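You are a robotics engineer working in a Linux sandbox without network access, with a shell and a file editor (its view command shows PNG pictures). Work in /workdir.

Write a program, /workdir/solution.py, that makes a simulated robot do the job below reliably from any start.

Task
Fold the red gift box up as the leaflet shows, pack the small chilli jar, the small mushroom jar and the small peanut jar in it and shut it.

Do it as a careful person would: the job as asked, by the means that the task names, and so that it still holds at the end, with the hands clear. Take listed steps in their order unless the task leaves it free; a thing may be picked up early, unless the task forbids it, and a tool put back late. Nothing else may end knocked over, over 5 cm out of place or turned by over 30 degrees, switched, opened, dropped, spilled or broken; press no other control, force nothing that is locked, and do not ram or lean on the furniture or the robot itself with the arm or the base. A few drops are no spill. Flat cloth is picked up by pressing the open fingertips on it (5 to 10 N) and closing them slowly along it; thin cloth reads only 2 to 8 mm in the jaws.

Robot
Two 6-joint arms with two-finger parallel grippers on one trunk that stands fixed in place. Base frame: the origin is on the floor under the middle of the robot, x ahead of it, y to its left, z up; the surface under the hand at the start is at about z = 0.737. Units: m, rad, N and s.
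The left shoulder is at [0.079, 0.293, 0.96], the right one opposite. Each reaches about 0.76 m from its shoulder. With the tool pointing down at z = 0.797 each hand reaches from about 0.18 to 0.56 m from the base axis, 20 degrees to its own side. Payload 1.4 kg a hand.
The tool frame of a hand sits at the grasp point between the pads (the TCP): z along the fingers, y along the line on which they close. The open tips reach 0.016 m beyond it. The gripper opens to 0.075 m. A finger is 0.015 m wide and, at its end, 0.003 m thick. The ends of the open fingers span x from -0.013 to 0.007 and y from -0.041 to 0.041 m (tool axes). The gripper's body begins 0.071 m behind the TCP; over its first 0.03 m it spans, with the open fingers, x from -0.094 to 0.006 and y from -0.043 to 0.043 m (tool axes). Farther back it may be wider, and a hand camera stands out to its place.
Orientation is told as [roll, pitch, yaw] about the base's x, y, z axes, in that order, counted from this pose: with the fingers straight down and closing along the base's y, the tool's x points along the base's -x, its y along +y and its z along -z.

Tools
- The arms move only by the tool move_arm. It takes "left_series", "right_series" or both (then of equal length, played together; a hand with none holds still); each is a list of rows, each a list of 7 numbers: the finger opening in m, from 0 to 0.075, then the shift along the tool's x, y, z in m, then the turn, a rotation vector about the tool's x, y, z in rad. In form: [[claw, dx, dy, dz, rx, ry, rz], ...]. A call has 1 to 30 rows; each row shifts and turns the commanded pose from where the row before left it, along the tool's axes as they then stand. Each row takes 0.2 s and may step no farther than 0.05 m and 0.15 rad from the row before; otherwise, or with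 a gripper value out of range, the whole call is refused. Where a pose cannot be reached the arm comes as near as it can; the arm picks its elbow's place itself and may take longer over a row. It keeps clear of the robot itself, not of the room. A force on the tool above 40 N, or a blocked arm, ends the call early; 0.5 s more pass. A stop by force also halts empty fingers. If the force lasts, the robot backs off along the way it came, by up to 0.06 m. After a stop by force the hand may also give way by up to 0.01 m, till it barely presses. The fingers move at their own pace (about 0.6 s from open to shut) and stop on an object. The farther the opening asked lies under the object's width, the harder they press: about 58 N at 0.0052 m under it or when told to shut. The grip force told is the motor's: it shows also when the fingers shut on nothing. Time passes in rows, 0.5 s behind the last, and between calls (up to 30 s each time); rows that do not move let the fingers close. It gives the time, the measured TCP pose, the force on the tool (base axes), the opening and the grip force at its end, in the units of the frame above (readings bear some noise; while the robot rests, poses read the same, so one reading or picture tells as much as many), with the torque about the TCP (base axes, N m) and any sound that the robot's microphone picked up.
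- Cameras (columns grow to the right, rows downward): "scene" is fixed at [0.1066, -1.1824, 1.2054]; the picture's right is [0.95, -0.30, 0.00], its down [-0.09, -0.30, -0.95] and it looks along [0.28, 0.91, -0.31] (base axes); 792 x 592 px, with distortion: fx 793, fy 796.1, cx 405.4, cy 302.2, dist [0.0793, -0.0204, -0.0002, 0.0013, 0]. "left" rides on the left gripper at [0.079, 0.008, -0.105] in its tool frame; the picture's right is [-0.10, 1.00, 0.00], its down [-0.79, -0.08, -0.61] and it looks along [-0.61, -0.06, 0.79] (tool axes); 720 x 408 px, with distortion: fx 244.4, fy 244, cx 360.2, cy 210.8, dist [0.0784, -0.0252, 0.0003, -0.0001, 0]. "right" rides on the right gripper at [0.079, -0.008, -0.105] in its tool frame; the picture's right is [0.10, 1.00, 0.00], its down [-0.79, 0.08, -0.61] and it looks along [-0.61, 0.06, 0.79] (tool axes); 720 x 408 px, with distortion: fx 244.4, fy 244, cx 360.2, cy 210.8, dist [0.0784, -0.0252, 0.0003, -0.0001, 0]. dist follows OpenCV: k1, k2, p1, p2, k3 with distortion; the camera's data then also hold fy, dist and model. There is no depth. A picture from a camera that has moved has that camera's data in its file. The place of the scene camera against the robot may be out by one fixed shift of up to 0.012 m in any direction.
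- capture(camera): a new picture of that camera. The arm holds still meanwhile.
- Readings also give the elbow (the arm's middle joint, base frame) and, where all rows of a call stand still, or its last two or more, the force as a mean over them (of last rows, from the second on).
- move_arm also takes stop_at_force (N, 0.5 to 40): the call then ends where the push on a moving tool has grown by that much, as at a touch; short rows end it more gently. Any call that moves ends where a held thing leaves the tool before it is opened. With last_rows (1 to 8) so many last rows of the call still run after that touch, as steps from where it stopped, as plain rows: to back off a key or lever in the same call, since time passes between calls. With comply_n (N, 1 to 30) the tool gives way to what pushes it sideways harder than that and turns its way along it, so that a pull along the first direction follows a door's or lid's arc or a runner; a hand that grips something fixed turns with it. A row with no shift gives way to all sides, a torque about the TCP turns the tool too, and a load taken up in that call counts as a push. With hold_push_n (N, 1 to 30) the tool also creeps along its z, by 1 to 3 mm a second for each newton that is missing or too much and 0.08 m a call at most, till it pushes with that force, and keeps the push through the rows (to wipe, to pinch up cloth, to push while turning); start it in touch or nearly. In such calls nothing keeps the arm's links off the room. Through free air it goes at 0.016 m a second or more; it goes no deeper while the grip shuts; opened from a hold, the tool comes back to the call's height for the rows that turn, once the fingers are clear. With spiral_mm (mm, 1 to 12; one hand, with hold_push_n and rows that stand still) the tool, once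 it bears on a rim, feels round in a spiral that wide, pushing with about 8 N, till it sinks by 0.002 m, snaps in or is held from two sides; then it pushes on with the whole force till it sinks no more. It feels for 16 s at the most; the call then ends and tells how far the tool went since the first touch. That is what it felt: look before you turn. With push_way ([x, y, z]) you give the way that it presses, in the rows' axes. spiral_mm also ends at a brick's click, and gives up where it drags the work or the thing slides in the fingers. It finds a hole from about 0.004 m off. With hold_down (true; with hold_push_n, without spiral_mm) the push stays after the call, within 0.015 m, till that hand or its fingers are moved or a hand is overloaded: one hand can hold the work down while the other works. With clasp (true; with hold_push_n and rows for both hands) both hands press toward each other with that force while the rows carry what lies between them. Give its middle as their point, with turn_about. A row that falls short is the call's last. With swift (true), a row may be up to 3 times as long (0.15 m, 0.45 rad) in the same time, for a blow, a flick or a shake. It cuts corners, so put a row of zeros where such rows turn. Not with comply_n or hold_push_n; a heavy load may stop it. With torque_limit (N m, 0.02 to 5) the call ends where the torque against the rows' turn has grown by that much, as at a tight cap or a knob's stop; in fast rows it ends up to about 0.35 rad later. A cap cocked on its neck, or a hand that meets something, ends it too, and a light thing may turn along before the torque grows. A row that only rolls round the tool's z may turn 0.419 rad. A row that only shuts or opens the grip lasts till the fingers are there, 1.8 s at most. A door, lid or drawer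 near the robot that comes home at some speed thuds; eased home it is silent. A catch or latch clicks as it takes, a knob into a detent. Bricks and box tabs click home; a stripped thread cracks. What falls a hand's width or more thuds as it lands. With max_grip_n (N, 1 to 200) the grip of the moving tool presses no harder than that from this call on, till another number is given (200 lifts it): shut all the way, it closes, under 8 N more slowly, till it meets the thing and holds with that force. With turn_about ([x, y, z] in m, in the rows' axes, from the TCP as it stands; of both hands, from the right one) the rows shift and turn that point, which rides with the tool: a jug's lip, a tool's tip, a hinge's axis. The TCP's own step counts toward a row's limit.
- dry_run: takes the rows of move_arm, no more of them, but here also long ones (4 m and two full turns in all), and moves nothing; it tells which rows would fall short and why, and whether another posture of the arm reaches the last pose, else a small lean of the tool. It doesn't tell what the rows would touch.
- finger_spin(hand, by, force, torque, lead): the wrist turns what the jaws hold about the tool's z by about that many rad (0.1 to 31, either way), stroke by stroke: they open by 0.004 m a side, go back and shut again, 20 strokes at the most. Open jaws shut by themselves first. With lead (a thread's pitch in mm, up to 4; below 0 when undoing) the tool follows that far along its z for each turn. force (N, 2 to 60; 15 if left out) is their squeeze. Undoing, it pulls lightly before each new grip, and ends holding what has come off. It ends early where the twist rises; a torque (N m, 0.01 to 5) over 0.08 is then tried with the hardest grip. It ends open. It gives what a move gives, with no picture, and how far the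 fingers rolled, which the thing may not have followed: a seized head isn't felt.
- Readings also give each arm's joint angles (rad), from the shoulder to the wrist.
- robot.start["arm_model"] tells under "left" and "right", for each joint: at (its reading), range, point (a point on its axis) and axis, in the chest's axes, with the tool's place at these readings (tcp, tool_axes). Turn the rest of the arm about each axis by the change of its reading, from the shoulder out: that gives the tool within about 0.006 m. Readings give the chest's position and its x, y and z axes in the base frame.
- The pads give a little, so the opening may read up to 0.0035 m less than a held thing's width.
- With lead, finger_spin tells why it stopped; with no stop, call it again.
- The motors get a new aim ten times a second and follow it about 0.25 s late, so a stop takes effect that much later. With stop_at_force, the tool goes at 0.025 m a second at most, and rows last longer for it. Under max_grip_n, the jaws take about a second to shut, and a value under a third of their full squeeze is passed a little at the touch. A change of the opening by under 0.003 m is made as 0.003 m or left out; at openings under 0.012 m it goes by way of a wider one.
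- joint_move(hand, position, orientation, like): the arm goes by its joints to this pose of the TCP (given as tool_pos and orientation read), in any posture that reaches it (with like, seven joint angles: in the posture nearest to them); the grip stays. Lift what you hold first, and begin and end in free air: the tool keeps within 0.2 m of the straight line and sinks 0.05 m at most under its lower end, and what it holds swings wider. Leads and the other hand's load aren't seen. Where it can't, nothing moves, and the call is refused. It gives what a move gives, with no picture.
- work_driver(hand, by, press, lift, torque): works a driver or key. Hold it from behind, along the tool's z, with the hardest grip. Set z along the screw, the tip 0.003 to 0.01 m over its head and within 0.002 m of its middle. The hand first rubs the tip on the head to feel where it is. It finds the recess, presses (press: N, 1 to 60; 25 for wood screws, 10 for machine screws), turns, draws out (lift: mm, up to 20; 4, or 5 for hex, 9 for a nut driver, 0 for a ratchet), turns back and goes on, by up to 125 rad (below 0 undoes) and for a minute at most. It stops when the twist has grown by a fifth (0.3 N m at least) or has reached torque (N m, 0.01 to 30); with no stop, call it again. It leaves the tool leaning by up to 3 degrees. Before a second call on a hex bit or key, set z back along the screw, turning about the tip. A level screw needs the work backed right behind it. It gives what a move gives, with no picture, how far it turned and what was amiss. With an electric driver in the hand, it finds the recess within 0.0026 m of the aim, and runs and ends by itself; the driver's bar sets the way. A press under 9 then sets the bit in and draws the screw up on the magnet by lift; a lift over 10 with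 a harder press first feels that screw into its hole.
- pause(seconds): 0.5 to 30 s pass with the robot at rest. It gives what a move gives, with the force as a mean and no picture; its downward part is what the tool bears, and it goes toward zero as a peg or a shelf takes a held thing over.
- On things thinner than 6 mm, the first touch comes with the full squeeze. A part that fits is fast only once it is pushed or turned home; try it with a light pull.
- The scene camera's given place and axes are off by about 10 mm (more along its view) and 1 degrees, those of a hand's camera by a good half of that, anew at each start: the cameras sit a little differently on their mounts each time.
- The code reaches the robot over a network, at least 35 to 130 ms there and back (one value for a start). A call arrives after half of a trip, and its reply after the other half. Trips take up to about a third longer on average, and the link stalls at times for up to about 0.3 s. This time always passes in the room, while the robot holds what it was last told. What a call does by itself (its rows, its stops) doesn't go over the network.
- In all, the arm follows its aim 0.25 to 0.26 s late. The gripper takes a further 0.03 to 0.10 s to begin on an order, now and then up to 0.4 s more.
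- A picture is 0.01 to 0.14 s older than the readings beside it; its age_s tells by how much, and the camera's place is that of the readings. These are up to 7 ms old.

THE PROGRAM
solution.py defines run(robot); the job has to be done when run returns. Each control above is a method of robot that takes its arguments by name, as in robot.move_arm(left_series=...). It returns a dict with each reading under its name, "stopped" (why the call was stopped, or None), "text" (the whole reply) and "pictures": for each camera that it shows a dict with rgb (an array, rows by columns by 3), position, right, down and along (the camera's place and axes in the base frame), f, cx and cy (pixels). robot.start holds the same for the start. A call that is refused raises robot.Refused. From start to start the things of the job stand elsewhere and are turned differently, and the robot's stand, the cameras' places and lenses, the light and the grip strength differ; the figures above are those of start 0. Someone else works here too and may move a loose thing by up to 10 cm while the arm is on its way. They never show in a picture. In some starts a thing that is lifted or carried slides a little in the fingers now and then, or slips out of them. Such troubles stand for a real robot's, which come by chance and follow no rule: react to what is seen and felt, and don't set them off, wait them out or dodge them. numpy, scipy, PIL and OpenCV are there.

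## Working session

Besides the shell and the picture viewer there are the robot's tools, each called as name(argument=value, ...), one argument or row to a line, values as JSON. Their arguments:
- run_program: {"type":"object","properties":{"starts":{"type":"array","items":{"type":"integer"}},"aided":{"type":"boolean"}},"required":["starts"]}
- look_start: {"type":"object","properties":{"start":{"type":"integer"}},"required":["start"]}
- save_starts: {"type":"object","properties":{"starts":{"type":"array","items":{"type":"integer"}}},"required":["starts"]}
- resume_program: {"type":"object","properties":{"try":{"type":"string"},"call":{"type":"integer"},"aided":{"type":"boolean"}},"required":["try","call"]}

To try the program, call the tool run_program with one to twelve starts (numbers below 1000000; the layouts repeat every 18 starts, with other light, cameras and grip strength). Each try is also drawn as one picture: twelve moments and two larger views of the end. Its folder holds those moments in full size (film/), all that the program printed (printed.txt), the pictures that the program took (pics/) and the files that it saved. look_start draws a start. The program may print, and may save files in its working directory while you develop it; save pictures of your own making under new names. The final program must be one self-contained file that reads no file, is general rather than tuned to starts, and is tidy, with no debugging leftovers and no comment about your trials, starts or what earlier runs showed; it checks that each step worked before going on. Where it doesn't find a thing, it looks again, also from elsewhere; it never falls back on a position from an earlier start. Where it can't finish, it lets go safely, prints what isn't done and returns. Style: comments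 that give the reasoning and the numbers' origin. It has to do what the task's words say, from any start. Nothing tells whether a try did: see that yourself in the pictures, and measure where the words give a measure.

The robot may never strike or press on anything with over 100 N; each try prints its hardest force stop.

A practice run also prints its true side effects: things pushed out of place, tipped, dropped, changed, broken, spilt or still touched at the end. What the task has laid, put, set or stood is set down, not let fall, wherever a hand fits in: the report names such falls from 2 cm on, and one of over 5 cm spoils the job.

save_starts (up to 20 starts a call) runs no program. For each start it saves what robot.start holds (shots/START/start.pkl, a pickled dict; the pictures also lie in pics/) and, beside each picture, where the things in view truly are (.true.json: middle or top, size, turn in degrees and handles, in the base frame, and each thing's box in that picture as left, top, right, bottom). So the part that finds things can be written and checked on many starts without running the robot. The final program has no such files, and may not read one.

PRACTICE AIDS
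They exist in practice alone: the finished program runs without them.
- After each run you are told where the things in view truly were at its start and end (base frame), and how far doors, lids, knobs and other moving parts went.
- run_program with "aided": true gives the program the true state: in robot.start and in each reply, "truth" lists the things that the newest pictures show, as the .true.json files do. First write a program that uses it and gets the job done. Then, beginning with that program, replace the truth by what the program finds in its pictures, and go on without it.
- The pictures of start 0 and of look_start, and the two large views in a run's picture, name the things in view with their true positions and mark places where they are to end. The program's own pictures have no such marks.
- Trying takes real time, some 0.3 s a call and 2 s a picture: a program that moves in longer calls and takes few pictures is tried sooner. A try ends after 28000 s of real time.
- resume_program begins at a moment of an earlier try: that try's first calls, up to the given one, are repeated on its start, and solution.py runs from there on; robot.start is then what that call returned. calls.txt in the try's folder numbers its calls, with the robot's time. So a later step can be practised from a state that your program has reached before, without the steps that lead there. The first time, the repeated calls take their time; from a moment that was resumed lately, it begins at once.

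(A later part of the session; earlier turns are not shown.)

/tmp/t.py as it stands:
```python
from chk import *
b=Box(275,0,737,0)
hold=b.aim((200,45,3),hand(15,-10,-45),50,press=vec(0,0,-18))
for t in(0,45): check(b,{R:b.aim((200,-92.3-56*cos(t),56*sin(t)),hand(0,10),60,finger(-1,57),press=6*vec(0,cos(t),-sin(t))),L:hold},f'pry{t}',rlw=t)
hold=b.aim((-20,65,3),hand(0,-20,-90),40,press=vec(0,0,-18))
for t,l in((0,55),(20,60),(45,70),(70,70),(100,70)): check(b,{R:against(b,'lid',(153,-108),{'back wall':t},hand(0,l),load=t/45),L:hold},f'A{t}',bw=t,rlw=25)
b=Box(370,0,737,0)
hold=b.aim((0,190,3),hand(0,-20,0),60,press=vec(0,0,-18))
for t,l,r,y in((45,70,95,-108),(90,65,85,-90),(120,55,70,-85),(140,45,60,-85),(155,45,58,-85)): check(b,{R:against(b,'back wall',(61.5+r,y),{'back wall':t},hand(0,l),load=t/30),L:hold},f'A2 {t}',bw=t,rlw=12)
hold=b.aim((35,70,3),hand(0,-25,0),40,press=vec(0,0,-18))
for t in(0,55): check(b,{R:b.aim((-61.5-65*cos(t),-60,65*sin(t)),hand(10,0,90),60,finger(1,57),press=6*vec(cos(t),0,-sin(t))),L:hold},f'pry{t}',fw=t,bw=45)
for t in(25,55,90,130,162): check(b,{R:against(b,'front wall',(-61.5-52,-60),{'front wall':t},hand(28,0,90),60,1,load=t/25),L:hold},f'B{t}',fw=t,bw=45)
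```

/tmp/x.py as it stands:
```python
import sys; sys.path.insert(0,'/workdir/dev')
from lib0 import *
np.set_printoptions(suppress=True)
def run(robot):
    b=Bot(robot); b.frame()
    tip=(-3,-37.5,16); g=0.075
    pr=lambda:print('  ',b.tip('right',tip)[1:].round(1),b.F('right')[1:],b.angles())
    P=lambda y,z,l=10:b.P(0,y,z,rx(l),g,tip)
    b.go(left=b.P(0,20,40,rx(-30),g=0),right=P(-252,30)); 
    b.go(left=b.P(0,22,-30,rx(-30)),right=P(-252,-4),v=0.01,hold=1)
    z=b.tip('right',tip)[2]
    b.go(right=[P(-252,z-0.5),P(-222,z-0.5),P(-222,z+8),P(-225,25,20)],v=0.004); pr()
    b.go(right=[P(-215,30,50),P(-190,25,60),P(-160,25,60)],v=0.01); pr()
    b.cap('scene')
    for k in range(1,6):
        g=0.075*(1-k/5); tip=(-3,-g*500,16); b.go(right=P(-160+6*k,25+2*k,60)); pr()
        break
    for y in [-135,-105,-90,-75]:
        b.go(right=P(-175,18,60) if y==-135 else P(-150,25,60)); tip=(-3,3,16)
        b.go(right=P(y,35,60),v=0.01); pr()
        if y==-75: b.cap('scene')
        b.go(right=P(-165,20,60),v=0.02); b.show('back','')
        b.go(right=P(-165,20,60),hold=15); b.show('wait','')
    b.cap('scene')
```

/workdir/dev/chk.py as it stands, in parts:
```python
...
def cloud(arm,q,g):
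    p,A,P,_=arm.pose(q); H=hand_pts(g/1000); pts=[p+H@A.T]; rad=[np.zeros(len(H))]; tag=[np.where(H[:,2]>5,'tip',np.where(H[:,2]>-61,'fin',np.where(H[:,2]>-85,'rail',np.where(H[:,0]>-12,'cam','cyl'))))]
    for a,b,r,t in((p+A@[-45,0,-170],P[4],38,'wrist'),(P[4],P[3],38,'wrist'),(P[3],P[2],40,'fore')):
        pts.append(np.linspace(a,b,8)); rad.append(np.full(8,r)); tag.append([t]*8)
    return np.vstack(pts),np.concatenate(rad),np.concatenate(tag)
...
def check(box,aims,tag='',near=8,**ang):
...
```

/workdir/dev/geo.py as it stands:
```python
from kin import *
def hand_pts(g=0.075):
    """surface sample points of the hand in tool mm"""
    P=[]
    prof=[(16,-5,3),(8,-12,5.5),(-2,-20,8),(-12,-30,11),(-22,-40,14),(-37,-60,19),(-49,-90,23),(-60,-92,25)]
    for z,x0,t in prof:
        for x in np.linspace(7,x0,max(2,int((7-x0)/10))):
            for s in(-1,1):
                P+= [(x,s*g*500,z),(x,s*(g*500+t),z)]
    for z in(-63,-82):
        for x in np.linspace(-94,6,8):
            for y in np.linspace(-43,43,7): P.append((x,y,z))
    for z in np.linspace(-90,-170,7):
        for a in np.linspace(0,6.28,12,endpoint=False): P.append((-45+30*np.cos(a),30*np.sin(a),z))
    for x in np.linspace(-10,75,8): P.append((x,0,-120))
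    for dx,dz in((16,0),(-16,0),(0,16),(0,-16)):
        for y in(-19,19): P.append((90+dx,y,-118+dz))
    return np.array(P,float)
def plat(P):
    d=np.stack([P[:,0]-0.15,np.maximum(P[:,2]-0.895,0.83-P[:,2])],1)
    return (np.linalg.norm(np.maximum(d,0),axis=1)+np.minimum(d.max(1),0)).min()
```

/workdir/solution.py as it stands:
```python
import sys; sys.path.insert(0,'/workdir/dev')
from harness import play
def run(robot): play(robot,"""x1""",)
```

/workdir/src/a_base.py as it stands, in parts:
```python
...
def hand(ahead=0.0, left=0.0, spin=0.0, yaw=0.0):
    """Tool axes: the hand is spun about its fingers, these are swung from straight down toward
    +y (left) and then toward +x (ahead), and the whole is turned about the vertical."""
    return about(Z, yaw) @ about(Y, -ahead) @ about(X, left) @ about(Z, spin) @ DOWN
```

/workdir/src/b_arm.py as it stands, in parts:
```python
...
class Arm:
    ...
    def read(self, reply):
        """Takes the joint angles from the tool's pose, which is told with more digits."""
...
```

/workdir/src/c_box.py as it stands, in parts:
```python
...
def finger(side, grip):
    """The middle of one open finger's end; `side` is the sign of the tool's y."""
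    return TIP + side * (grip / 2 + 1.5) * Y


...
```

```bash
cd /workdir && cat src/c_box.py src/d_see.py
```

```text
from b_arm import *
# ------------------------------------------------------------------------------------------
# The box. Its frame: the origin on the table under the middle of the floor, x toward the lid,
# y to the left. All sizes are measured on rectified hand-camera pictures of the flat blank.
# ------------------------------------------------------------------------------------------

CARD = 3.0  # thickness; the creases lie halfway up


@dataclass
class Panel:
    parent: str
    way: np.ndarray  # from its crease outward, in the flat blank
    crease: float  # how far along `way` the crease lies
    corners: np.ndarray  # of its outline in the flat blank, from the crease round to the crease


def make_panels():
    def both(half):
        return half + [(x, -y) for x, y in reversed(half)]

    panels = {
        'front wall': (None, -X, 61.5, both([(-61.5, 99.8), (-126.4, 99.8), (-126.4, 11),
                                             (-118, 7), (-115.5, 2)])),
        'back wall': (None, X, 61.5, both([(61.5, 99.8), (126.5, 99.8)])),
        'lid': ('back wall', X, 126.5, both([(126.5, 92.3), (246.4, 92.3)])),
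        'flap': ('lid', X, 246.4, both([(246.4, 87.4), (286, 87.4), (294, 84.8), (302, 77),
                                        (304.7, 68)])),
    }
    for name, side in (('left', 1), ('right', -1)):
        ear = [(63.5, 99.8), (64, 154), (68, 157.8), (108.9, 157.8), (122.4, 132.5), (124.4, 99.8)]
        for part, parent, crease, corners in (
                ('front ear', 'front wall', 99.8, [(-x, y) for x, y in ear]),
                ('back ear', 'back wall', 99.8, ear),
                ('outer wall', None, 103.3, [(-62.5, 103.3), (-62.5, 168.2), (62.5, 168.2),
                                             (62.5, 103.3)]),
                ('wall top', name + ' outer wall', 168.2, [(-58.9, 168.2), (-58.7, 175.1),
                                                           (58.7, 175.1), (58.9, 168.2)]),
                ('inner wall', name + ' wall top', 175.1, [(-58.7, 175.1), (-56, 238.7),
                                                           (56, 238.7), (58.7, 175.1)]),
                ('lid wing', 'lid', 92.3, [(129, 92.3), (132.8, 107), (141.2, 119.3),
                                           (156.8, 133.7), (179.8, 148), (220.3, 148),
                                           (239.7, 92.3)])):
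            panels[f'{name} {part}'] = parent, side * Y, crease, [(x, side * y) for x, y in corners]
    return {name: Panel(*panel[:3], np.array(panel[3], float)) for name, panel in panels.items()}


PANELS = make_panels()
FLOOR = np.array([(-61.5, -103.3), (-61.5, 103.3), (61.5, 103.3), (61.5, -103.3)])


class Box:
    """Where the box stands and how far each crease is folded."""

    def __init__(self, x, y, z, yaw):
        self.origin, self.yaw = vec(x, y, z), yaw
        self.angles = dict.fromkeys(PANELS, 0.0)

    @property
    def axes(self):
        return about(Z, self.yaw)

    def world(self, points):
        return self.origin + np.asarray(points, float) @ self.axes.T

    def own(self, points):
        return (points - self.origin) @ self.axes

    def folded(self, name, angles=None):
        """The turn and shift that take a panel from the flat blank to where it is in the box."""
        if name is None:
            return np.eye(3), np.zeros(3)
        angles = self.angles if angles is None else angles
        panel = PANELS[name]
        axes, shift = self.folded(panel.parent, angles)
        pivot = panel.way * panel.crease + Z * CARD / 2
        own = axes @ about(np.cross(panel.way, Z), angles[name])
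        return own, axes @ pivot + shift - own @ pivot

    def aim(self, at, axes, grip=0.0, point=TIP, load=(0, 0, 0), press=None, mirror=False):
        """An aim given in the box's frame; mirrored, it is the same for the other side."""
        flip = MIRROR if mirror else np.eye(3)
        frame = self.axes @ flip
        return Aim(self.origin + frame @ at, frame @ axes @ flip, grip, flip @ point, frame @ load,
                   None if press is None else frame @ press)


def inside(corners, points, margin=0.0):
    """Which of the 2D points lie in the convex hull of the corners, grown by the margin."""
    hull = cv2.convexHull(corners.astype(np.float32))[:, 0]
    along = unit(np.roll(hull, -1, 0) - hull)
    outward = np.c_[along[:, 1], -along[:, 0]]
    return (points @ outward.T - (hull * outward).sum(1)).max(-1) < margin


def edge_points(corners, spacing=5.0):
    """Points along an open outline, clear of its corners, and the outward normals there."""
    points, normals = [], []
    for a, b in zip(corners[:-1], corners[1:]):
        length = np.linalg.norm(b - a)
        if length < 12:
            continue
        along = (b - a) / length
        normal = vec(along[1], -along[0])
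        normal *= np.sign(normal @ (a - corners.mean(0)))
        for distance in np.linspace(3, length - 3, int(length / spacing)):
            points.append(a + along * distance)
            normals.append(normal)
    return np.reshape(points, (-1, 2)), np.reshape(normals, (-1, 2))


def blank_outline():
    """Points on the upper edge of the flat blank, where it borders on the table."""
    points, normals = map(np.vstack, zip(*[edge_points(p.corners) for p in PANELS.values()]))
    free = ~np.any([inside(p.corners, points + 5 * normals, 1.0) for p in PANELS.values()], 0)
    on_tab = (np.abs(points[:, 1]) > 238) & (np.abs(np.abs(points[:, 0]) - 32) < 14)
    free &= ~on_tab
    return (np.c_[points[free], np.full(free.sum(), CARD)],
            np.c_[normals[free], np.zeros(free.sum())])


OUTLINE, OUTLINE_NORMALS = blank_outline()


def finger(side, grip):
    """The middle of one open finger's end; `side` is the sign of the tool's y."""
    return TIP + side * (grip / 2 + 1.5) * Y


def against(box, name, spot, angles, axes, grip=0.0, side=0, gap=0.0, load=0.0):
    """The aim at which a fingertip touches a panel's outer face when the creases stand at
    `angles`. `spot` is the place on the flat blank, `side` the finger, or 0 for both shut."""
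    own, shift = box.folded(name, {**box.angles, **angles})
    normal = own[:, 2]
    reach = np.abs(normal @ axes) @ (6, 1.5 if side else 3, 0)  # half the fingertip's size
    return box.aim(own @ vec(*spot, 0) + shift - (reach + gap) * normal, axes, grip,
                   finger(side, grip), load * normal)
from c_box import *
# ------------------------------------------------------------------------------------------
# Seeing the flat blank, and finding the arms' errors by it
# ------------------------------------------------------------------------------------------


class View:
    """A picture with the place that it was taken from."""

    def __init__(self, picture, arm=None):
        self.rgb, self.arm = picture['rgb'], arm
        self.focal, self.middle = vec(picture['f'], picture['fy']), vec(picture['cx'], picture['cy'])
        self.distortion = picture['dist']
        self.q = arm.q if arm else None
        self.camera = self.camera_with(arm.errors) if arm else camera_of(picture)

    def mount_with(self, errors):
        return self.arm.mount[0] + errors[12:15], turn(errors[15:18]) @ self.arm.mount[1]

    def camera_with(self, errors):
        place, axes = self.arm.pose(self.q, errors)[:2]
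        centre, view = self.mount_with(errors)
        return place + axes @ centre, axes @ view

    def project(self, points, camera=None):
        """The points' pixels, and which of them lie in the picture."""
        centre, axes = camera or self.camera
        own = (points - centre) @ axes
        x, y = (own[..., i] / np.maximum(own[..., 2], 1.0) for i in (0, 1))
        k1, k2, p1, p2, k3 = self.distortion
        square = np.minimum(x * x + y * y, 2.8)  # farther out the lens model folds back
        gain = 1 + square * (k1 + square * (k2 + square * k3))
        pixels = np.stack([x * gain + 2 * p1 * x * y + p2 * (square + 2 * x * x),
                           y * gain + 2 * p2 * x * y + p1 * (square + 2 * y * y)], -1)
        pixels = pixels * self.focal + self.middle
        within = np.all((pixels > 4) & (pixels < np.array(self.rgb.shape[1::-1]) - 5), -1)
        return pixels, within & (own[..., 2] > 20) & (square < 2.8)


def sample(image, pixels):
    return map_coordinates(image, [pixels[..., 1], pixels[..., 0]], order=1, mode='nearest')


def redness(rgb):
    """Above 0.4 on the card under any light, below 0.2 on the table and the fingers."""
    rgb = cv2.GaussianBlur(rgb.astype(np.float32), (0, 0), 0.8)
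    return (rgb[..., 0] - rgb[..., 1]) / (rgb[..., 0] + 15)


def search_blank(view, table):
    """The rough place of the flat blank: its shape is slid and turned over the picture as seen
    from above. Dark pixels are the robot's, and count neither for nor against."""
    cell, reach = 8.0, 42
    xs, ys = np.arange(-250, 950, cell), np.arange(-700, 700, cell)
    ground = np.stack(np.broadcast_arrays(xs[None], ys[:, None], table + CARD), -1)
    pixels, within = view.project(ground)
    red = sample(redness(view.rgb), pixels) > 0.35
    bright = sample(view.rgb[..., 1], pixels) > 90
    votes = (within * (1.0 * red - (bright & ~red))).astype(np.float32)
    best = (-np.inf,)
    for yaw in range(-60, 61, 4):
        shape = np.zeros((2 * reach + 1,) * 2, np.float32)
        for corners in [FLOOR] + [panel.corners for panel in PANELS.values()]:
            cells = corners @ about(Z, yaw)[:2, :2].T / cell + reach
            cv2.fillPoly(shape, [np.round(cells).astype(np.int32)], 1.0)
        shape = 2 * shape - cv2.dilate(shape, np.ones((5, 5)))
        _, score, _, (i, j) = cv2.minMaxLoc(cv2.matchTemplate(votes, shape, cv2.TM_CCORR))
        best = max(best, (score, xs[i + reach], ys[j + reach], yaw))
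    return Box(best[1], best[2], table, best[3])


def sight_blank(view, box):
    """Fits the blank's outline to the picture's edges, beginning where `box` lies.

    Returns the camera's place and axes in the box's frame with the weights that say how well
    they are known, or None if the outline does not fit."""
    centre, axes = box.own(view.camera[0]), box.axes.T @ view.camera[1]
    rgb = cv2.GaussianBlur(view.rgb.astype(np.float32), (0, 0), 0.8)
    red, green = rgb[..., 0] - rgb[..., 1], rgb[..., 1]
    along = np.cross(OUTLINE_NORMALS, Z)
    for reach in (24, 16, 10, 6, 4, 3, 3):  # pixels to either side of the outline
        pixels, found = view.project(OUTLINE, (centre, axes))
        normals = unit(view.project(OUTLINE + along, (centre, axes))[0] - pixels)[:, ::-1] * (1, -1)
        offsets = np.arange(-reach - 5, reach + 5.1, 0.5)
        lines = pixels[:, None] + normals[:, None] * offsets[:, None]
        reds, greens = sample(red, lines), sample(green, lines)
        # An edge of the blank is a drop in red with the bright table beyond it.
        drop = ((reds[:, 8:-12] - reds[:, 12:-8]) * (greens[:, 20:] > 80)
                * (reds[:, 20:] < 0.45 * reds[:, :-20]))
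        peak, index = drop[:, 1:-1].argmax(1) + 1, np.arange(len(drop))
        a, b, c = (drop[index, peak + k] for k in (-1, 0, 1))
        found &= b > 25
        fine = np.clip(0.25 * (a - c) / np.minimum(a - 2 * b + c, -1e-6), -0.5, 0.5)
        edges = pixels + normals * (offsets[peak + 10] + fine)[:, None]

        def misses(change):
            camera = centre + change[:3], turn(change[3:]) @ axes
            return ((edges - view.project(OUTLINE, camera)[0]) * normals).sum(1) * found

        for width in (reach, reach / 5, reach / 5, reach / 5):
            miss = misses(np.zeros(6))
            jacobian = np.stack([(miss - misses(d)) / 1e-4 for d in np.eye(6) * 1e-4], 1)
            weighted = jacobian.T / (1 + (miss / width) ** 2)
            known = weighted @ jacobian + np.diag([20.0 ** -2] * 3 + [0.1 ** -2] * 3)
            change = np.linalg.solve(known, weighted @ miss)
            centre, axes = centre + change[:3], turn(change[3:]) @ axes
    good = found & (np.abs(miss) < 1.0)
    if good.sum() < 70 or good.sum() < 0.8 * found.sum():
        return None
    # The joints' play adds 0.5 mm and 1.5 mrad to what the picture leaves open.
    spread = np.linalg.inv(known) + np.diag([0.5] * 3 + [0.0015] * 3) ** 2
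    return centre, axes, np.linalg.cholesky(np.linalg.inv(spread)).T


def fingertip_pixels(views):
    """The ends of the open fingers: they stay dark in the red channel while all else changes."""
    (left, top), zoom = np.round(views[0].middle - (110, 60)).astype(int), 4
    patch = np.percentile([view.rgb[top:top + 90, left:left + 220, 0] for view in views], 75, 0)
    patch = cv2.resize(patch.astype(np.float32), None, fx=zoom, fy=zoom,
                       interpolation=cv2.INTER_CUBIC)
    tips = []
    for first in (0, 110 * zoom):
        half = patch[:, first:first + 110 * zoom]
        dark = half < np.percentile(half, [3, 60]).mean()
        _, labels, stats, _ = cv2.connectedComponentsWithStats(dark.astype(np.uint8))
        rows, columns = np.nonzero(labels == 1 + stats[1:, cv2.CC_STAT_AREA].argmax())
        end = rows < rows.min() + 10
        tips.append((vec(columns[end].mean() + first, rows[end].mean()) + 0.5) / zoom - 0.5)
    return np.array(tips) + (left, top)


# The points of the open fingers that fingertip_pixels marks, in the tool frame.
FINGERTIPS = np.array([(5.7, -39.1, 13.6), (5.7, 39.1, 13.6)])


def calibrate(arms, rounds):
    """Finds the arms' errors, the table's height and the blank's place in each round of
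    sightings. A round is a list of (view, sighting), taken while the blank lay still.

    Returns the blank of the last round and that round's worst misfit, in standard deviations."""
    tips = {}
    for arm in arms:
        views = [view for sights in rounds for view, _ in sights if view.arm is arm]
        tips[arm] = views[0], fingertip_pixels(views)
    count = len(ERROR_SIZES)
    guess = [arm.errors / ERROR_SIZES for arm in arms] + [[TABLE_GUESS]]
    for (view, (centre, axes, _)), *_ in rounds:
        frame = view.camera[1] @ axes.T
        guess.append([*(view.camera[0] - frame @ centre)[:2],
                      np.degrees(np.arctan2(frame[1, 0], frame[0, 0]))])

    def unpack(values):
        errors = dict(zip(arms, values[:2 * count].reshape(2, count) * ERROR_SIZES))
        places = values[2 * count + 1:].reshape(-1, 3)
        return errors, [Box(x, y, values[2 * count], yaw) for x, y, yaw in places]

    def misfits(values):
        errors, boxes = unpack(values)
        parts = [values[:2 * count]]
        for arm, (view, pixels) in tips.items():
            off = view.project(FINGERTIPS, view.mount_with(errors[arm]))[0] - pixels
            parts.append(off.ravel() / 0.3)
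        for box, sights in zip(boxes, rounds):
            for view, (centre, axes, weights) in sights:
                place, frame = view.camera_with(errors[view.arm])
                parts.append(weights @ np.r_[centre - box.own(place),
                                             turn_vector(axes @ frame.T @ box.axes)])
        return np.concatenate(parts)

    fit = least_squares(misfits, np.concatenate(guess), max_nfev=5)
    errors, boxes = unpack(fit.x)
    for arm in arms:
        arm.errors = errors[arm]
    return boxes[-1], np.abs(fit.fun[-6 * len(rounds[-1]):]).max()
```

```bash
cd /workdir && cat src/e_steps.py; cat go.sh dev/harness.py
```

```text
from d_see import *


class Job(Rig):
    def __init__(self, robot):
        super().__init__(robot)
        self.box = None
        self.rounds = []

    def note(self, *a, **k):
        pass

    def look(self, arm):
        return View(self.robot.capture(camera=arm.name)['pictures'][arm.name], arm)

    def survey(self):
        sights = []
        frame = Box(340, 0, TABLE_GUESS, 0)
        for at, axes in (((0, -130, 170), hand(5, 0, 0)), ((0, -150, 130), hand(0, 45, 0)),
                         ((-10, -165, 130), hand(15, 0, 80))) if not self.rounds else (((-50, -170, 50), hand(0, 20, 85)), ((0, -110, 60), hand(25, 0, 0)), ((130, -150, 40), hand(0, 5, 0)), ((80, -130, 70), hand(0, 60, 0))):
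            self.fly({arm: frame.aim(at, axes, OPEN, mirror=arm.side > 0) for arm in self.arms})
            for arm in self.arms:
                view = self.look(arm)
                sight = sight_blank(view, search_blank(view, TABLE_GUESS))
                if sight:
                    sights.append((view, sight))
        self.rounds.append(sights)
        self.box, worst = calibrate(self.arms, self.rounds)
        print('survey', len(sights), worst)
        self.rest()

    def rest(self, *arms):
        frame = Box(320, 0, TABLE_GUESS, 0)
        self.fly({arm: frame.aim((0, -250, 170), hand(0, 10, 30), OPEN, mirror=arm.side > 0)
                  for arm in arms or self.arms})

    def bear_on(self, aims, force, height=50):
        self.fly({arm: aim.moved(-height * aim.axes[:, 2]) for arm, aim in aims.items()})
        self.move({arm: aim.moved(3 * Z) for arm, aim in aims.items()})
        self.move({arm: [replace(aim, press=-3 * Z), replace(aim, press=-force * Z)] for arm, aim in aims.items()})

    def let_up(self, *arms, height=50):
        for arm in arms:
            arm.trim = np.zeros(6)
        here = {arm: replace(arm.aim, at=arm.where(), press=None, load=np.zeros(3)) for arm in arms}
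        self.move({arm: [aim, aim.moved(8 * Z), aim.moved(8 * Z - height * aim.axes[:, 2])] for arm, aim in here.items()})

    def slide(self, spots, x):
        box = self.box
        self.bear_on({arm: box.aim(*spot) for arm, spot in spots.items()}, 8)
        goal = Box(x, 0, box.origin[2], 0)
        count = int(max(np.linalg.norm(goal.origin - box.origin) / 20, abs(box.yaw) / 8)) + 1
        ways = [Box(*(box.origin + s * (goal.origin - box.origin)), box.yaw * (1 - s)) for s in np.arange(1, count + 1) / count]
        for b in ways:
            self.follow({arm: [b.aim(*spot, press=-8 * Z)] for arm, spot in spots.items()}, step=15)
            box.origin, box.yaw = b.origin, b.yaw
            self.note('drag')
        self.settle(*spots, within=3)
        self.note('slid')
        box.origin, box.yaw = goal.origin, 0
        self.let_up(*spots)

    def centre(self):
        self.slide({arm: ((20, arm.side * 135, 3), hand(5)) for arm in self.arms}, 275)

    def pry(self, arm, name, spot, axes, side, angle, force=5):
        box, panel = self.box, PANELS[name]
        length = vec(*spot, 0) @ panel.way - panel.crease
        foot = vec(*spot, 0) - length * panel.way
        point = finger(side, 72)

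        def at(degrees, out=0, up=0, push=0, down=0):
            way = panel.way * cos(degrees) + Z * sin(degrees)
            return box.aim(foot + (length + out) * way + up * Z, axes, 75, point,
                           press=-push * way - down * Z if push or down else None)
        self.fly({arm: at(0, 6, 50)})
        self.move({arm: at(0, 5, 5)})
        self.settle(arm)
        self.move({arm: at(0, 4, 0, down=3)})
        self.note('down')
        arm.trim = np.zeros(6)
        self.move({arm: at(0, -2, push=force + 3, down=4)}, wait=1)
        self.note('push')
        foot += box.own(arm.where()) - vec(*spot, 0)
        self.move({arm: at(2, push=force)})
        for a in np.linspace(0, angle, 5)[1:]:
            self.follow({arm: [at(a, push=force)]}, step=6)
            self.note('pry %d' % a)
        arm.trim = np.zeros(6)
        self.move({arm: [at(angle, 5), at(angle, 25)]})

    def pry_wing(self):
        self.bear_on({self.left: self.box.aim((190, 65, 3), hand(12, -5, -20), 50)}, 20)
        self.pry(self.right, 'right lid wing', (200, -148), hand(0, 7), -1, 38)
        self.let_up(self.left)

    def raise_back(self):
        box, arm = self.box, self.right
        self.bear_on({self.left: box.aim((-15, 60, 3), hand(0, -25, -90), 60)}, 22)

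        def low(x, y, z=4.5):
            return box.aim((x, y, z), hand(0, 66), OPEN, finger(-1, OPEN))
        self.fly({arm: low(175, -165, 60)})
        self.move({arm: low(175, -158, 5)})
        self.settle(arm)
        self.follow({arm: [low(175, -143), low(172, -128), low(168, -113), low(163, -100, 6)]})
        self.note('under')

        def at(t, y=-85, r=92, gap=0):
            return against(box, 'back wall', (61.5 + r, y), {'back wall': t}, hand(0, 68, 0.6 * t), OPEN, -1, gap, load=0 if gap else 0.5 + t / 50)
        for t in (10, 25, 40, 55, 70, 82, 92):
            self.follow({arm: [at(t)]})
        self.note('back %d' % t)
        arm.trim = np.zeros(6)
        self.move({arm: [at(65, gap=3), at(38, gap=10), at(38, -170, gap=15)]})
        self.let_up(self.left, height=10)
        self.rest(arm)

    def shift(self, x):
        box, arm = self.box, self.left
        self.bear_on({arm: box.aim((0, 30, 3), hand(0, -10, -90), OPEN)}, 8, 10)
        way = (vec(x, 0, box.origin[2]) - box.origin) * 1.15
        aim = replace(arm.aim, load=3 * unit(way))
        self.follow({arm: [aim.moved(s * way) for s in np.linspace(0, 1, int(np.linalg.norm(way) / 25) + 2)[1:]]})
        self.let_up(arm, height=10)

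    def pry_front(self):
        self.bear_on({self.left: self.box.aim((15, 50, 3), hand(0, -25, -90), 60)}, 25, 10)
        self.pry(self.right, 'front wall', (-126.4, -60), hand(7, 0, 90), 1, 55, 6)
        self.let_up(self.left)
        self.move({self.right: self.right.aim.moved(60 * Z)})
        self.rest(self.right)

    def flip_back(self):
        box, arm = self.box, self.right
        self.bear_on({self.left: box.aim((0, 185, 3), hand(0, -25, -90), OPEN)}, 28)

        def at(t, lean, r, y=-82, gap=0):
            return against(box, 'back wall', (61.5 + r, y), {'back wall': t}, hand(0, lean), gap=gap, load=0 if gap else min(t - 35, 0.43 * t + 8) * 4.2 / r)
        t0 = box.angles['back wall']
        self.fly({arm: at(t0, 70, 95, -180, 25)})
        self.move({arm: at(t0, 70, 95, gap=25)})
        for t, lean, r in ((t0 + 5, 72, 95), (62, 72, 95), (78, 70, 93), (92, 65, 88), (105, 60, 82), (118, 55, 74), (130, 50, 66), (142, 45, 60), (152, 45, 57), (160, 45, 56)):
            self.follow({arm: [at(t, lean, r)]})
            self.note('back %d' % t)
        self.settle(arm)
        self.note('set')
        arm.trim = np.zeros(6)
        self.move({arm: [at(140, 45, 58, gap=1), at(110, 50, 58, gap=1), at(80, 55, 60, gap=1), at(70, 60, 65, gap=12), at(70, 60, 65, -180, 12)]}, 12)
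        self.rest(arm)

    def flip_front(self):
        box, arm = self.box, self.right

        def at(t, r=53, gap=0):
            return against(box, 'front wall', (-61.5 - r, -30), {'front wall': t}, hand(30, 0, 90), 50, 1, gap, load=0 if gap else min(t - t0, 0.43 * t + 8) * 4.2 / r)
        t0 = box.angles['front wall']
        low = box.aim((-138, -30, 4), hand(30, 0, 90), 50, finger(1, 50))
        self.fly({arm: low.moved(70 * Z + 20 * X)})
        self.move({arm: [low.moved(40 * Z), low]})
        self.settle(arm)
        self.follow({arm: [box.aim((-61.5 - 65 * cos(t0) + 10, -30, 5), hand(30, 0, 90), 50, finger(1, 50))]})
        self.note('in')
        for t in (t0, 35, 50, 65, 80, 95, 110, 125, 140, 152, 162):
            self.follow({arm: [at(t)]})
            self.note('front %d' % t)
        self.settle(arm)
        self.note('set')
        arm.trim = np.zeros(6)
        self.move({arm: [at(140, gap=1), at(110, gap=1), at(80, gap=1), at(75, gap=10), at(80, 110, 10)]}, 12)
        self.let_up(self.left)
#!/bin/bash
# go.sh "steps" [state]
cat > /workdir/solution.py <<F
import sys; sys.path.insert(0,'/workdir/dev')
from harness import play
def run(robot): play(robot,"""$1""",${2:+"'$2'"})
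F
SNAP={}
import re,sys,pickle,time,traceback,os; sys.path[:0]=['/workdir/src','/workdir/dev']
from e_steps import *
import common,x
np.set_printoptions(suppress=True,precision=1,linewidth=200)
def ab(n): return ''.join(w[0] for w in n.split())
class Spy:
    """wraps the robot: counts calls, keeps truth, saves pictures"""
    def __init__(s,r): s.r=r; s.start=r.start; s.n=0; s.T={}; s.new={}; s.upd(r.start); s.job=None; s.tag=''
    def upd(s,r):
        s.new={t['name']:t for t in r.get('truth',[])} or s.new; s.T.update(s.new)
    def __getattr__(s,k):
        f=getattr(s.r,k)
        if k=='Refused': return f
        def g(**kw):
            r=f(**kw); s.n+=1; s.upd(r)
            if 'time_s' in r: s.t=r['time_s']
            for l in r['text'].split('\n'):
                if 'sound' in l or 'heard' in l: print('    ##',l[:100])
            if k=='capture':
                c=kw['camera']; j=s.job; a=getattr(j,c,None)
                pickle.dump(dict(pic=r['pictures'][c],truth=r.get('truth'),T=s.T,cam=c,arm=a,box=j.box),open(f'c{s.n:03d}_{c}_{s.tag}.pkl','wb'))
            return r
        return g
class Dev(Job):
    aided=True
    def snap(s,*cs):
        for c in cs: s.robot.capture(camera=c)
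    def snapat(s,**k): SNAP.update(k)
    def truebox(s):
        T=s.robot.new; T={k:v for k,v in T.items() if k=='red gift box' or k[13:] in('back wall','front wall','left outer wall','right outer wall')}
        if 'red gift box' not in T: return None
        x,y,th,z=common.boxpose(T)
        if len(T)<3: th=np.radians(T['red gift box']['yaw']+90)
        return Box(x*1e3,y*1e3,z*1e3,np.degrees(th))
    def survey(s):
        super().survey()
        if s.robot.T: t=s.truebox(); s.gauge=(s.box.origin-t.origin,s.box.yaw-t.yaw); print('gauge',*s.gauge)
    def sync(s):
        t=s.truebox()
        if t and hasattr(s,'gauge'): s.box.origin[:2]=(t.origin+s.gauge[0])[:2]; s.box.yaw=t.yaw+s.gauge[1]
        for n in PANELS:
            if 'red gift box '+n in s.robot.T: s.box.angles[n]=s.robot.T['red gift box '+n]['now']
    def note(s,tag,full=False):
        if not s.robot.T or not s.box: return
        f=lambda v,d=0:','.join(f'{x:.{d}f}' for x in v); o=[f'{s.robot.n} {tag}']; last=s.__dict__.setdefault('_l',{})
        for a in s.arms:
            if full or last.get(a.name) is not a.aim: o.append(f'{a.name[0].upper()}e({f((a.where()-a.aim.at)@s.box.axes)})F({f(a.force()@s.box.axes)})')
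            last[a.name]=a.aim
        for n in PANELS:
            v=s.robot.T.get('red gift box '+n,{}).get('now',0)
            if abs(v-last.get(n,0))>1.5 or (full and abs(v)>1.5): o.append(f'{ab(n)}={v:.0f}'); last[n]=v
        t=s.truebox()
        if t and hasattr(s,'gauge'):
            d=np.r_[s.box.own(t.origin+s.gauge[0]),t.yaw+s.gauge[1]-s.box.yaw,s.robot.T['red gift box']['tilt']]
            if np.abs(d-last.get('box',0)).max()>1.5: o.append(f'box({f(d)})'); last['box']=d
        print(*o)
        for k,cs in SNAP.items():
            if re.match(k,tag): s.snap(*cs.split())
def play(robot,steps,state=None):
    spy=Spy(robot)
    if state: j=Dev.__new__(Dev); j.__dict__=pickle.load(open('/workdir/runs/'+state,'rb')); spy.n,T=j.saved; spy.T={**T,**spy.T}; j.robot=spy
    else: j=Dev(spy)
    spy.job=j; t=time.time()
    try:
        for st in steps.split():
            spy.tag=st.split('(')[0]; eval(('x.'+st+'(j)' if st[0]=='x' else 'j.'+st+('' if '(' in st else '()')),{'j':j,'L':j.left,'R':j.right,**globals()})
            if st=='sync' or st.startswith('snap'): continue
            j.saved=spy.n,spy.T; pickle.dump({k:v for k,v in j.__dict__.items() if k!='robot'},open(f's{spy.n}.pkl','wb')); j.note(f'== {st} t={time.time()-t:.0f}',True)
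    except Exception: print(traceback.format_exc()[-700:]); j.note('fail',True); j.snap('scene')
```

```bash
cd /workdir && cat dev/chk.py dev/t.py dev/x.py dev/common.py dev/v.py; ls runs; ls runs/024_start12 runs/022_start12; tail -5 runs/024_start12/calls.txt
```

```text
import sys; sys.path[:0]=['/workdir/src','/workdir/dev']
from d_see import *
import common
from geo import hand_pts
from scipy.spatial import cKDTree
np.set_printoptions(suppress=True,precision=1,linewidth=200)
_st=common.start(12); L,R=Arm(_st,'left'),Arm(_st,'right')
def ab(n): return ''.join(w[0] for w in n.split())
def cloud(arm,q,g):
    p,A,P,_=arm.pose(q); H=hand_pts(g/1000); pts=[p+H@A.T]; rad=[np.zeros(len(H))]; tag=[np.where(H[:,2]>5,'tip',np.where(H[:,2]>-61,'fin',np.where(H[:,2]>-85,'rail',np.where(H[:,0]>-12,'cam','cyl'))))]
    for a,b,r,t in((p+A@[-45,0,-170],P[4],38,'wrist'),(P[4],P[3],38,'wrist'),(P[3],P[2],40,'fore')):
        pts.append(np.linspace(a,b,8)); rad.append(np.full(8,r)); tag.append([t]*8)
    return np.vstack(pts),np.concatenate(rad),np.concatenate(tag)
_G={}
for n,p in PANELS.items():
    lo,hi=p.corners.min(0),p.corners.max(0); g=np.stack(np.meshgrid(np.arange(lo[0],hi[0]+1,3),np.arange(lo[1],hi[1]+1,3)),-1).reshape(-1,2); g=g[inside(p.corners,g,.5)]; _G[n]=np.c_[g,np.full(len(g),1.5)]
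def sdf(T,g):
    """signed distance (approx) of tool-frame points to the hand, and part names"""
    x,y,z=T[:,0],np.abs(T[:,1]),T[:,2]
    def bx(*d): d=np.stack(d,1); return np.linalg.norm(np.maximum(d,0),axis=1)+np.minimum(d.max(1),0)
    zs=[-63,-49,-37,-22,-2,16]; x0=np.interp(z,zs,[-92,-90,-60,-40,-20,-5]); t=np.interp(z,zs,[25,23,19,14,8,3])
    D=np.stack([bx(x-7,(x0-x)*.7,g/2-y,(y-g/2-t)*.95,z-16,-63-z),bx(x-6,-94-x,y-43,z+63,-82-z),bx(np.hypot(x+45,y)-30,z+82,-175-z),bx(x-101,-15-x,y-np.where(x>72,19,10),np.abs(z+119)-np.where(x>72,15,5))],1)
    return D.min(1),np.array(['fin','rail','cyl','cam'])[D.argmin(1)]
def check(box,aims,tag='',near=8,**ang):
    for k,v in ang.items():
        for n in PANELS:
            if ab(n)==k or (n.split()[0] in('left','right') and ab(n)[1:]==k and k not in('fw','bw')): box.angles[n]=v
    out=[tag]; C={}
    for arm,aim in aims.items():
        q,e=arm.solve(aim); arm.goal=q; arm.aim=aim; qc=q+arm.stretch(aim.load+(0 if aim.press is None else aim.press))
        m=np.degrees(np.minimum(np.minimum(q,qc)-arm.limits[0],arm.limits[1]-np.maximum(q,qc)))
        s=f'{arm.name[0].upper()}:'+(f'MISS{e:.0f} ' if e>1 else '')+f'J{m.argmin()+1}={m.min():.0f}'
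        P,r,t=C[arm]=cloud(arm,q,aim.grip); p,A=arm.pose(q)[:2]
        d=np.stack([P[:,0]-150,np.maximum(P[:,2]-895,830-P[:,2])],1); d=np.linalg.norm(np.maximum(d,0),axis=1)+np.minimum(d.max(1),0)-r
        if d.min()<30: s+=f' plat/{t[d.argmin()]}={d.min():.0f}'
        d=np.where(t=='tip',99,P[:,2]-r-box.origin[2])
        if d.min()<5: s+=f' table/{t[d.argmin()]}={d.min():.0f}'
        for n in PANELS:
            Q,sh=box.folded(n); W=box.world(_G[n]@Q.T+sh); d,k=sdf((W-p)@A,aim.grip); i=d.argmin(); d,k=d[i],k[i]
            if k=='fin': k+='@%.0f'%(16-((W[i]-p)@A)[2])
            big=r>0; dd=cKDTree(W).query(P[big])[0]-r[big]
            if dd.min()<d: d,k=dd.min(),t[big][dd.argmin()]
            if d<near: s+=f' {ab(n)}/{k}={d:.0f}'
        out.append(s)
    if len(C)==2:
        (P,r,t),(Q,s,u)=C.values(); d=np.linalg.norm(P[:,None]-Q,axis=2)-r[:,None]-s; i,j=np.unravel_index(d.argmin(),d.shape)
        if d.min()<70: out.append(f'arms {t[i]}/{u[j]}={d.min():.0f}')
    print(' | '.join(out))
from chk import *
import pickle,collections
O=pickle.load(open('runs/027_start12/probe.pkl','rb')); G=collections.defaultdict(list)
for w,q,ql in O:
    P,r,t=cloud(R,q,40)
    if 'other' in w:
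        Q,s,u=cloud(L,ql,40); D=np.linalg.norm(P[:,None]-Q,axis=2)-r[:,None]-s; i,k=np.unravel_index(D.argmin(),D.shape); G['/'.join(sorted([t[i],u[k]]))].append(D.min())
    elif 'body' in w:
        d=np.stack([P[:,0]-150,np.maximum(P[:,2]-895,830-P[:,2])],1); d=np.linalg.norm(np.maximum(d,0),axis=1)+np.minimum(d.max(1),0)-r; G['plat '+t[d.argmin()]].append(d.min())
for k,v in sorted(G.items()): print(k,len(v),np.percentile(v,[0,25,50,75,100]).round())
from e_steps import *
import re,pickle
def x1(j):
    L,R=j.left,j.right; b=Box(370,0,740,0); rng=np.random.default_rng(0); out=[]
    j.fly({R:b.aim((0,-300,60),hand(0,0,30),40)})
    for at,ax in(((20,40,60),hand(0,-15,0)),((20,40,60),hand(0,-25,-90)),((0,60,60),hand(0,-50,-30)),((0,350,100),hand())):
        j.fly({L:b.aim(at,ax,40)})
        for k in range(150):
            A=hand(rng.uniform(-5,45),rng.uniform(0,60)*(k%2),rng.uniform(-30,110)); p0,A0=R.chain(R.told)[:2]
            if at[1]<300: s=b.world((rng.uniform(-60,100),-200,rng.uniform(20,140))); e=b.world(vec(*at)+rng.normal(0,30,3))
            else: s=b.world((10,rng.uniform(-350,20),rng.uniform(10,100))); e=s-X
            d=unit(e-s); q,m=R.invert(R.chain,s,A,R.zero)
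            if m>1: continue
            r=j.robot.dry_run(right_series=[[0.04,*(A0.T@(s-p0)/1e3),*turn_vector(A0.T@A)]]+[[0.04,*(A.T@d*0.008),0,0,0]]*29)
            m=re.search(r'row (\d+): ([^;]*)',r['text'])
            if m and int(m[1])>1: out.append((m[2],R.invert(R.chain,s+d*8*(int(m[1])-1.5),A,q)[0],L.told))
    pickle.dump(out,open('probe.pkl','wb')); print(len(out),r['text'][:300])
import json,pickle,numpy as np,cv2,sys
sys.path.insert(0,'/workdir/dev')
from sheet import sheet
def truth(i):
    T={}
    for c in ['scene','left','right']:
        for t in json.load(open(f'/workdir/shots/{i}/pics/000_{c}.true.json'))['things']: T[t['name']]=t
    return T
def start(i): return pickle.load(open(f'/workdir/shots/{i}/start.pkl','rb'))
PIV={'back wall':(61.5,0),'front wall':(-61.5,0),'left back ear':(94.8,99.8),'left front ear':(-94.8,99.8),'right back ear':(94.8,-99.8),'right front ear':(-94.8,-99.8),'left inner wall':(0,175),'right inner wall':(0,-175),'left lid wing':(184.5,92.5),'right lid wing':(184.5,-92.5),'left outer wall':(0,103.4),'right outer wall':(0,-103.4),'left wall top':(0,168.2),'right wall top':(0,-168.2)}
def boxpose(T):
    A=[(0,0)];B=[T['red gift box']['centre'][:2]]
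    for k,v in PIV.items():
        if 'red gift box '+k in T: A.append(v);B.append(T['red gift box '+k]['pivot'][:2])
    A=np.array(A)/1000;B=np.array(B);a=A-A.mean(0);b=B-B.mean(0)
    th=np.arctan2((a[:,0]*b[:,1]-a[:,1]*b[:,0]).sum(),(a*b).sum())
    R=np.array([[np.cos(th),-np.sin(th)],[np.sin(th),np.cos(th)]])
    c=B.mean(0)-R@A.mean(0)
    return c[0],c[1],th,T['red gift box']['foot_top_z'][0]
def proj(p,P):
    P=np.asarray(P,float)-np.array(p['position'])
    z=P@np.array(p['along']);x=P@np.array(p['right'])/z;y=P@np.array(p['down'])/z
    k1,k2,p1,p2,k3=p['dist'];r=x*x+y*y;g=1+k1*r+k2*r*r+k3*r**3
    xd=x*g+2*p1*x*y+p2*(r+2*x*x);yd=y*g+p1*(r+2*y*y)+2*p2*x*y
    return np.stack([p['f']*xd+p['cx'],p['fy']*yd+p['cy']],-1)
# v.py RUN|l glob cols scale [x0 y0 x1 y1]
import sys,glob; sys.path.insert(0,'/workdir/dev')
from harness import *
a=sys.argv
d=sorted(glob.glob('/workdir/runs/*'))[-1] if a[1]=='l' else glob.glob(f'/workdir/runs/{a[1]}*')[0]
ims=[]
for f in sorted(sum([glob.glob(d+'/c'+g+'.pkl') for g in a[2].split(',')],[])):
    im=pickle.load(open(f,'rb'))['pic']['rgb'][...,::-1].copy(); s=float(a[4])
    if len(a)>8: x0,y0,x1,y1=map(int,a[5:9]); im=im[y0:y1,x0:x1]
    im=cv2.resize(im,None,fx=s,fy=s,interpolation=cv2.INTER_CUBIC if s>1 else cv2.INTER_AREA)
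    cv2.putText(im,f.split('/')[-1][1:6],(3,14),0,0.5,(255,0,0),1); ims.append(im)
common.sheet(ims,'/workdir/out/a.png',cols=int(a[3]))
002_start12
003_start15
004_start12
005_start12
006_start12
007_start12
008_start12
009_start12
010_start15
011_start15
012_start12
013_start12
014_start12
015_start12
016_start12
017_start12
018_start12
018_start15
018_start6
018_start8
019_start12
020_start12
021_start12
022_start12
023_start12
024_start12
025_start12
026_start12
027_start12
runs/022_start12:
c002_left_survey.pkl
c003_right_survey.pkl
c005_left_survey.pkl
c006_right_survey.pkl
c008_left_survey.pkl
c009_right_survey.pkl
c023_left_survey.pkl
c024_right_survey.pkl
c026_left_survey.pkl
c027_right_survey.pkl
c029_left_survey.pkl
c030_right_survey.pkl
c032_left_survey.pkl
c033_right_survey.pkl
c066_scene_raise_back.pkl
c074_scene_raise_back.pkl
calls.txt
film
film.png
pics
printed.txt
s10.pkl
s21.pkl
s34.pkl
s52.pkl
s76.pkl
solution.py

runs/024_start12:
c095_scene_pry_front.pkl
calls.txt
film
film.png
pics
printed.txt
s75.pkl
s83.pkl
solution.py
91 109.6 s move_arm
92 110.4 s move_arm
93 111.2 s move_arm
94 112.2 s move_arm
95 112.3 s capture
```

View /workdir/start0/pics/000_scene.png

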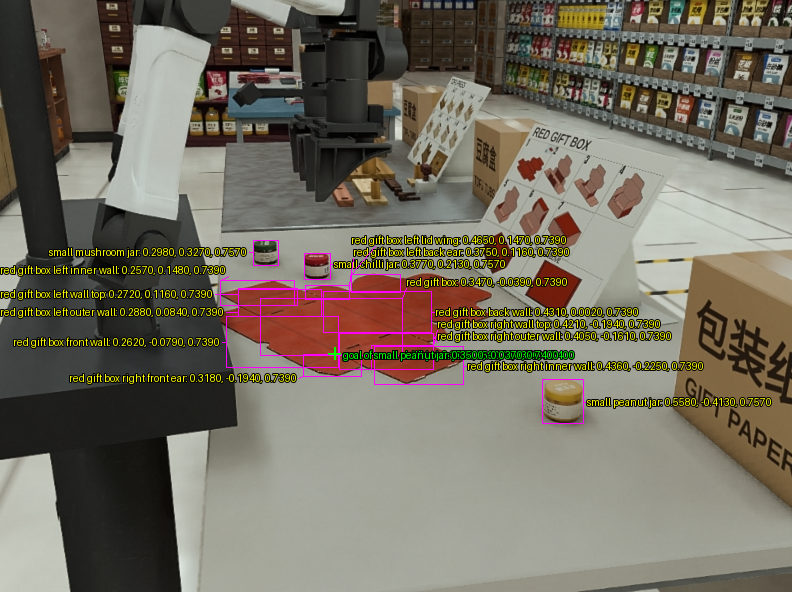

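```bash
cd /workdir && python3 - <<'E'
import re
s=open('dev/chk.py').read()
s=s.replace("out=[tag]; C={}","out=[tag]; C={}; K={}")
s=s.replace("""        if d.min()<30: s+=f' plat/{t[d.argmin()]}={d.min():.0f}'
""","""        P2=(K.setdefault(arm,cloud(arm,qc,aim.grip)))[0]; d2=np.stack([P2[:,0]-150,np.maximum(P2[:,2]-895,830-P2[:,2])],1); d=np.minimum(d,np.linalg.norm(np.maximum(d2,0),axis=1)+np.minimum(d2.max(1),0)-r)
        if d.min()<35: s+=f' plat/{t[d.argmin()]}={d.min():.0f}'
""")
s=s.replace("""    if len(C)==2:
        (P,r,t),(Q,s,u)=C.values();""","""    for nm,C in (('arms',C),('cmd',K)) if len(C)==2 else ():
        (P,r,t),(Q,s,u)=C.values();""").replace("f'arms {t[i]}","f'{nm} {t[i]}").replace("d.min()<70","d.min()<45")
open('dev/chk.py','w').write(s)
E
cat > dev/t.py <<'E'
from chk import *
b=Box(370,0,740,0)
for y in (-60,-80):
  for nm,h in (('a',b.aim((15,50,3),hand(0,-25,-90),60,press=-25*Z)),('b',b.aim((-10,70,3),hand(0,-25,-90),70,press=-25*Z)),('c',b.aim((-20,60,3),hand(0,-15,0),70,press=-25*Z)),('d',b.aim((0,185,3),hand(0,-25,-90),75,press=-28*Z))):
    check(b,{L:h,R:b.aim((-126,y,0),hand(7,0,90),75,finger(1,72),press=9*X-4*Z)},nm+str(y))
E
python3 dev/t.py; cat runs/024_start12/printed.txt | tail -22
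```

```text
a-60 | L:J4=62 | R:J3=59 fw/fin@2=-0 | arms fin/fin=3 | cmd wrist/fin=4
b-60 | L:J3=54 | R:J3=59 fw/fin@2=-0 | arms fin/rail=5 | cmd fin/fin=12
c-60 | L:J4=62 low/fin@10=1 | R:J3=59 fw/fin@2=-0 | arms fin/fin=11 | cmd wrist/fin=27
d-60 | L:J6=44 lwt/fin@-6=6 liw/fin@1=-0 | R:J3=59 fw/fin@2=-0
a-80 | L:J4=62 | R:J3=55 fw/fin@2=-0 | arms fin/fin=5 | cmd rail/fin=21
b-80 | L:J3=54 | R:J3=55 fw/fin@2=-0 | arms fin/rail=7 | cmd fin/fin=27
c-80 | L:J4=62 low/fin@10=1 | R:J3=55 fw/fin@2=-0 | arms fin/fin=14 | cmd wrist/fin=43
d-80 | L:J6=44 lwt/fin@-6=6 liw/fin@1=-0 | R:J3=55 fw/fin@2=-0
65 under Le(-0,1,3)F(0,-1,-25) Re(0,-3,-2)F(0,2,-0) rlw=20
72 back 92 Re(3,1,5)F(-6,3,-3) bw=90 l=-5 low=2 rlw=-1 box(-2,-0,0,-1,2)
75 == raise_back t=40 Le(-1,2,-1)F(-0,-0,0) Re(2,-0,-2)F(-0,0,1) bw=36 l=1 rlw=11 box(-2,0,0,-0,0)
83 == shift(370) t=53 Le(-2,1,-4)F(-0,0,1) Re(2,-0,-2)F(-0,0,1) bw=33 low=0 rlw=11 box(62,1,0,-4,0)
93 down Le(0,3,2)F(-0,-1,-27) Re(2,2,1)F(-0,-0,-1) box(0,0,0,0,0)

    self.pry(self.right, 'front wall', (-126.4, -60), hand(7, 0, 90), 1, 55, 6)
    ~~~~~~~~^^^^^^^^^^^^^^^^^^^^^^^^^^^^^^^^^^^^^^^^^^^^^^^^^^^^^^^^^^^^^^^^^^^
  File "/workdir/src/e_steps.py", line 82, in pry
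    self.move({arm: at(0, -2, push=force + 3, down=4)}, wait=1)
    ~~~~~~~~~^^^^^^^^^^^^^^^^^^^^^^^^^^^^^^^^^^^^^^^^^^^^^^^^^^
  File "/workdir/src/b_arm.py", line 220, in move
    self.play(rows)
    ~~~~~~~~~^^^^^^
  File "/workdir/src/b_arm.py", line 236, in play
    raise Failed('a move ended early: ' + why)
a_base.Failed: a move ended early: right hand out of reach, approached as far as the arm can: row 2 (row 2: the arm would meet the other arm; short by 0.021 m and 0.087 rad)

94 fail Le(1,3,2)F(-0,-1,-27) Re(0,0,0)F(0,0,0) bw=33 rlw=11
```

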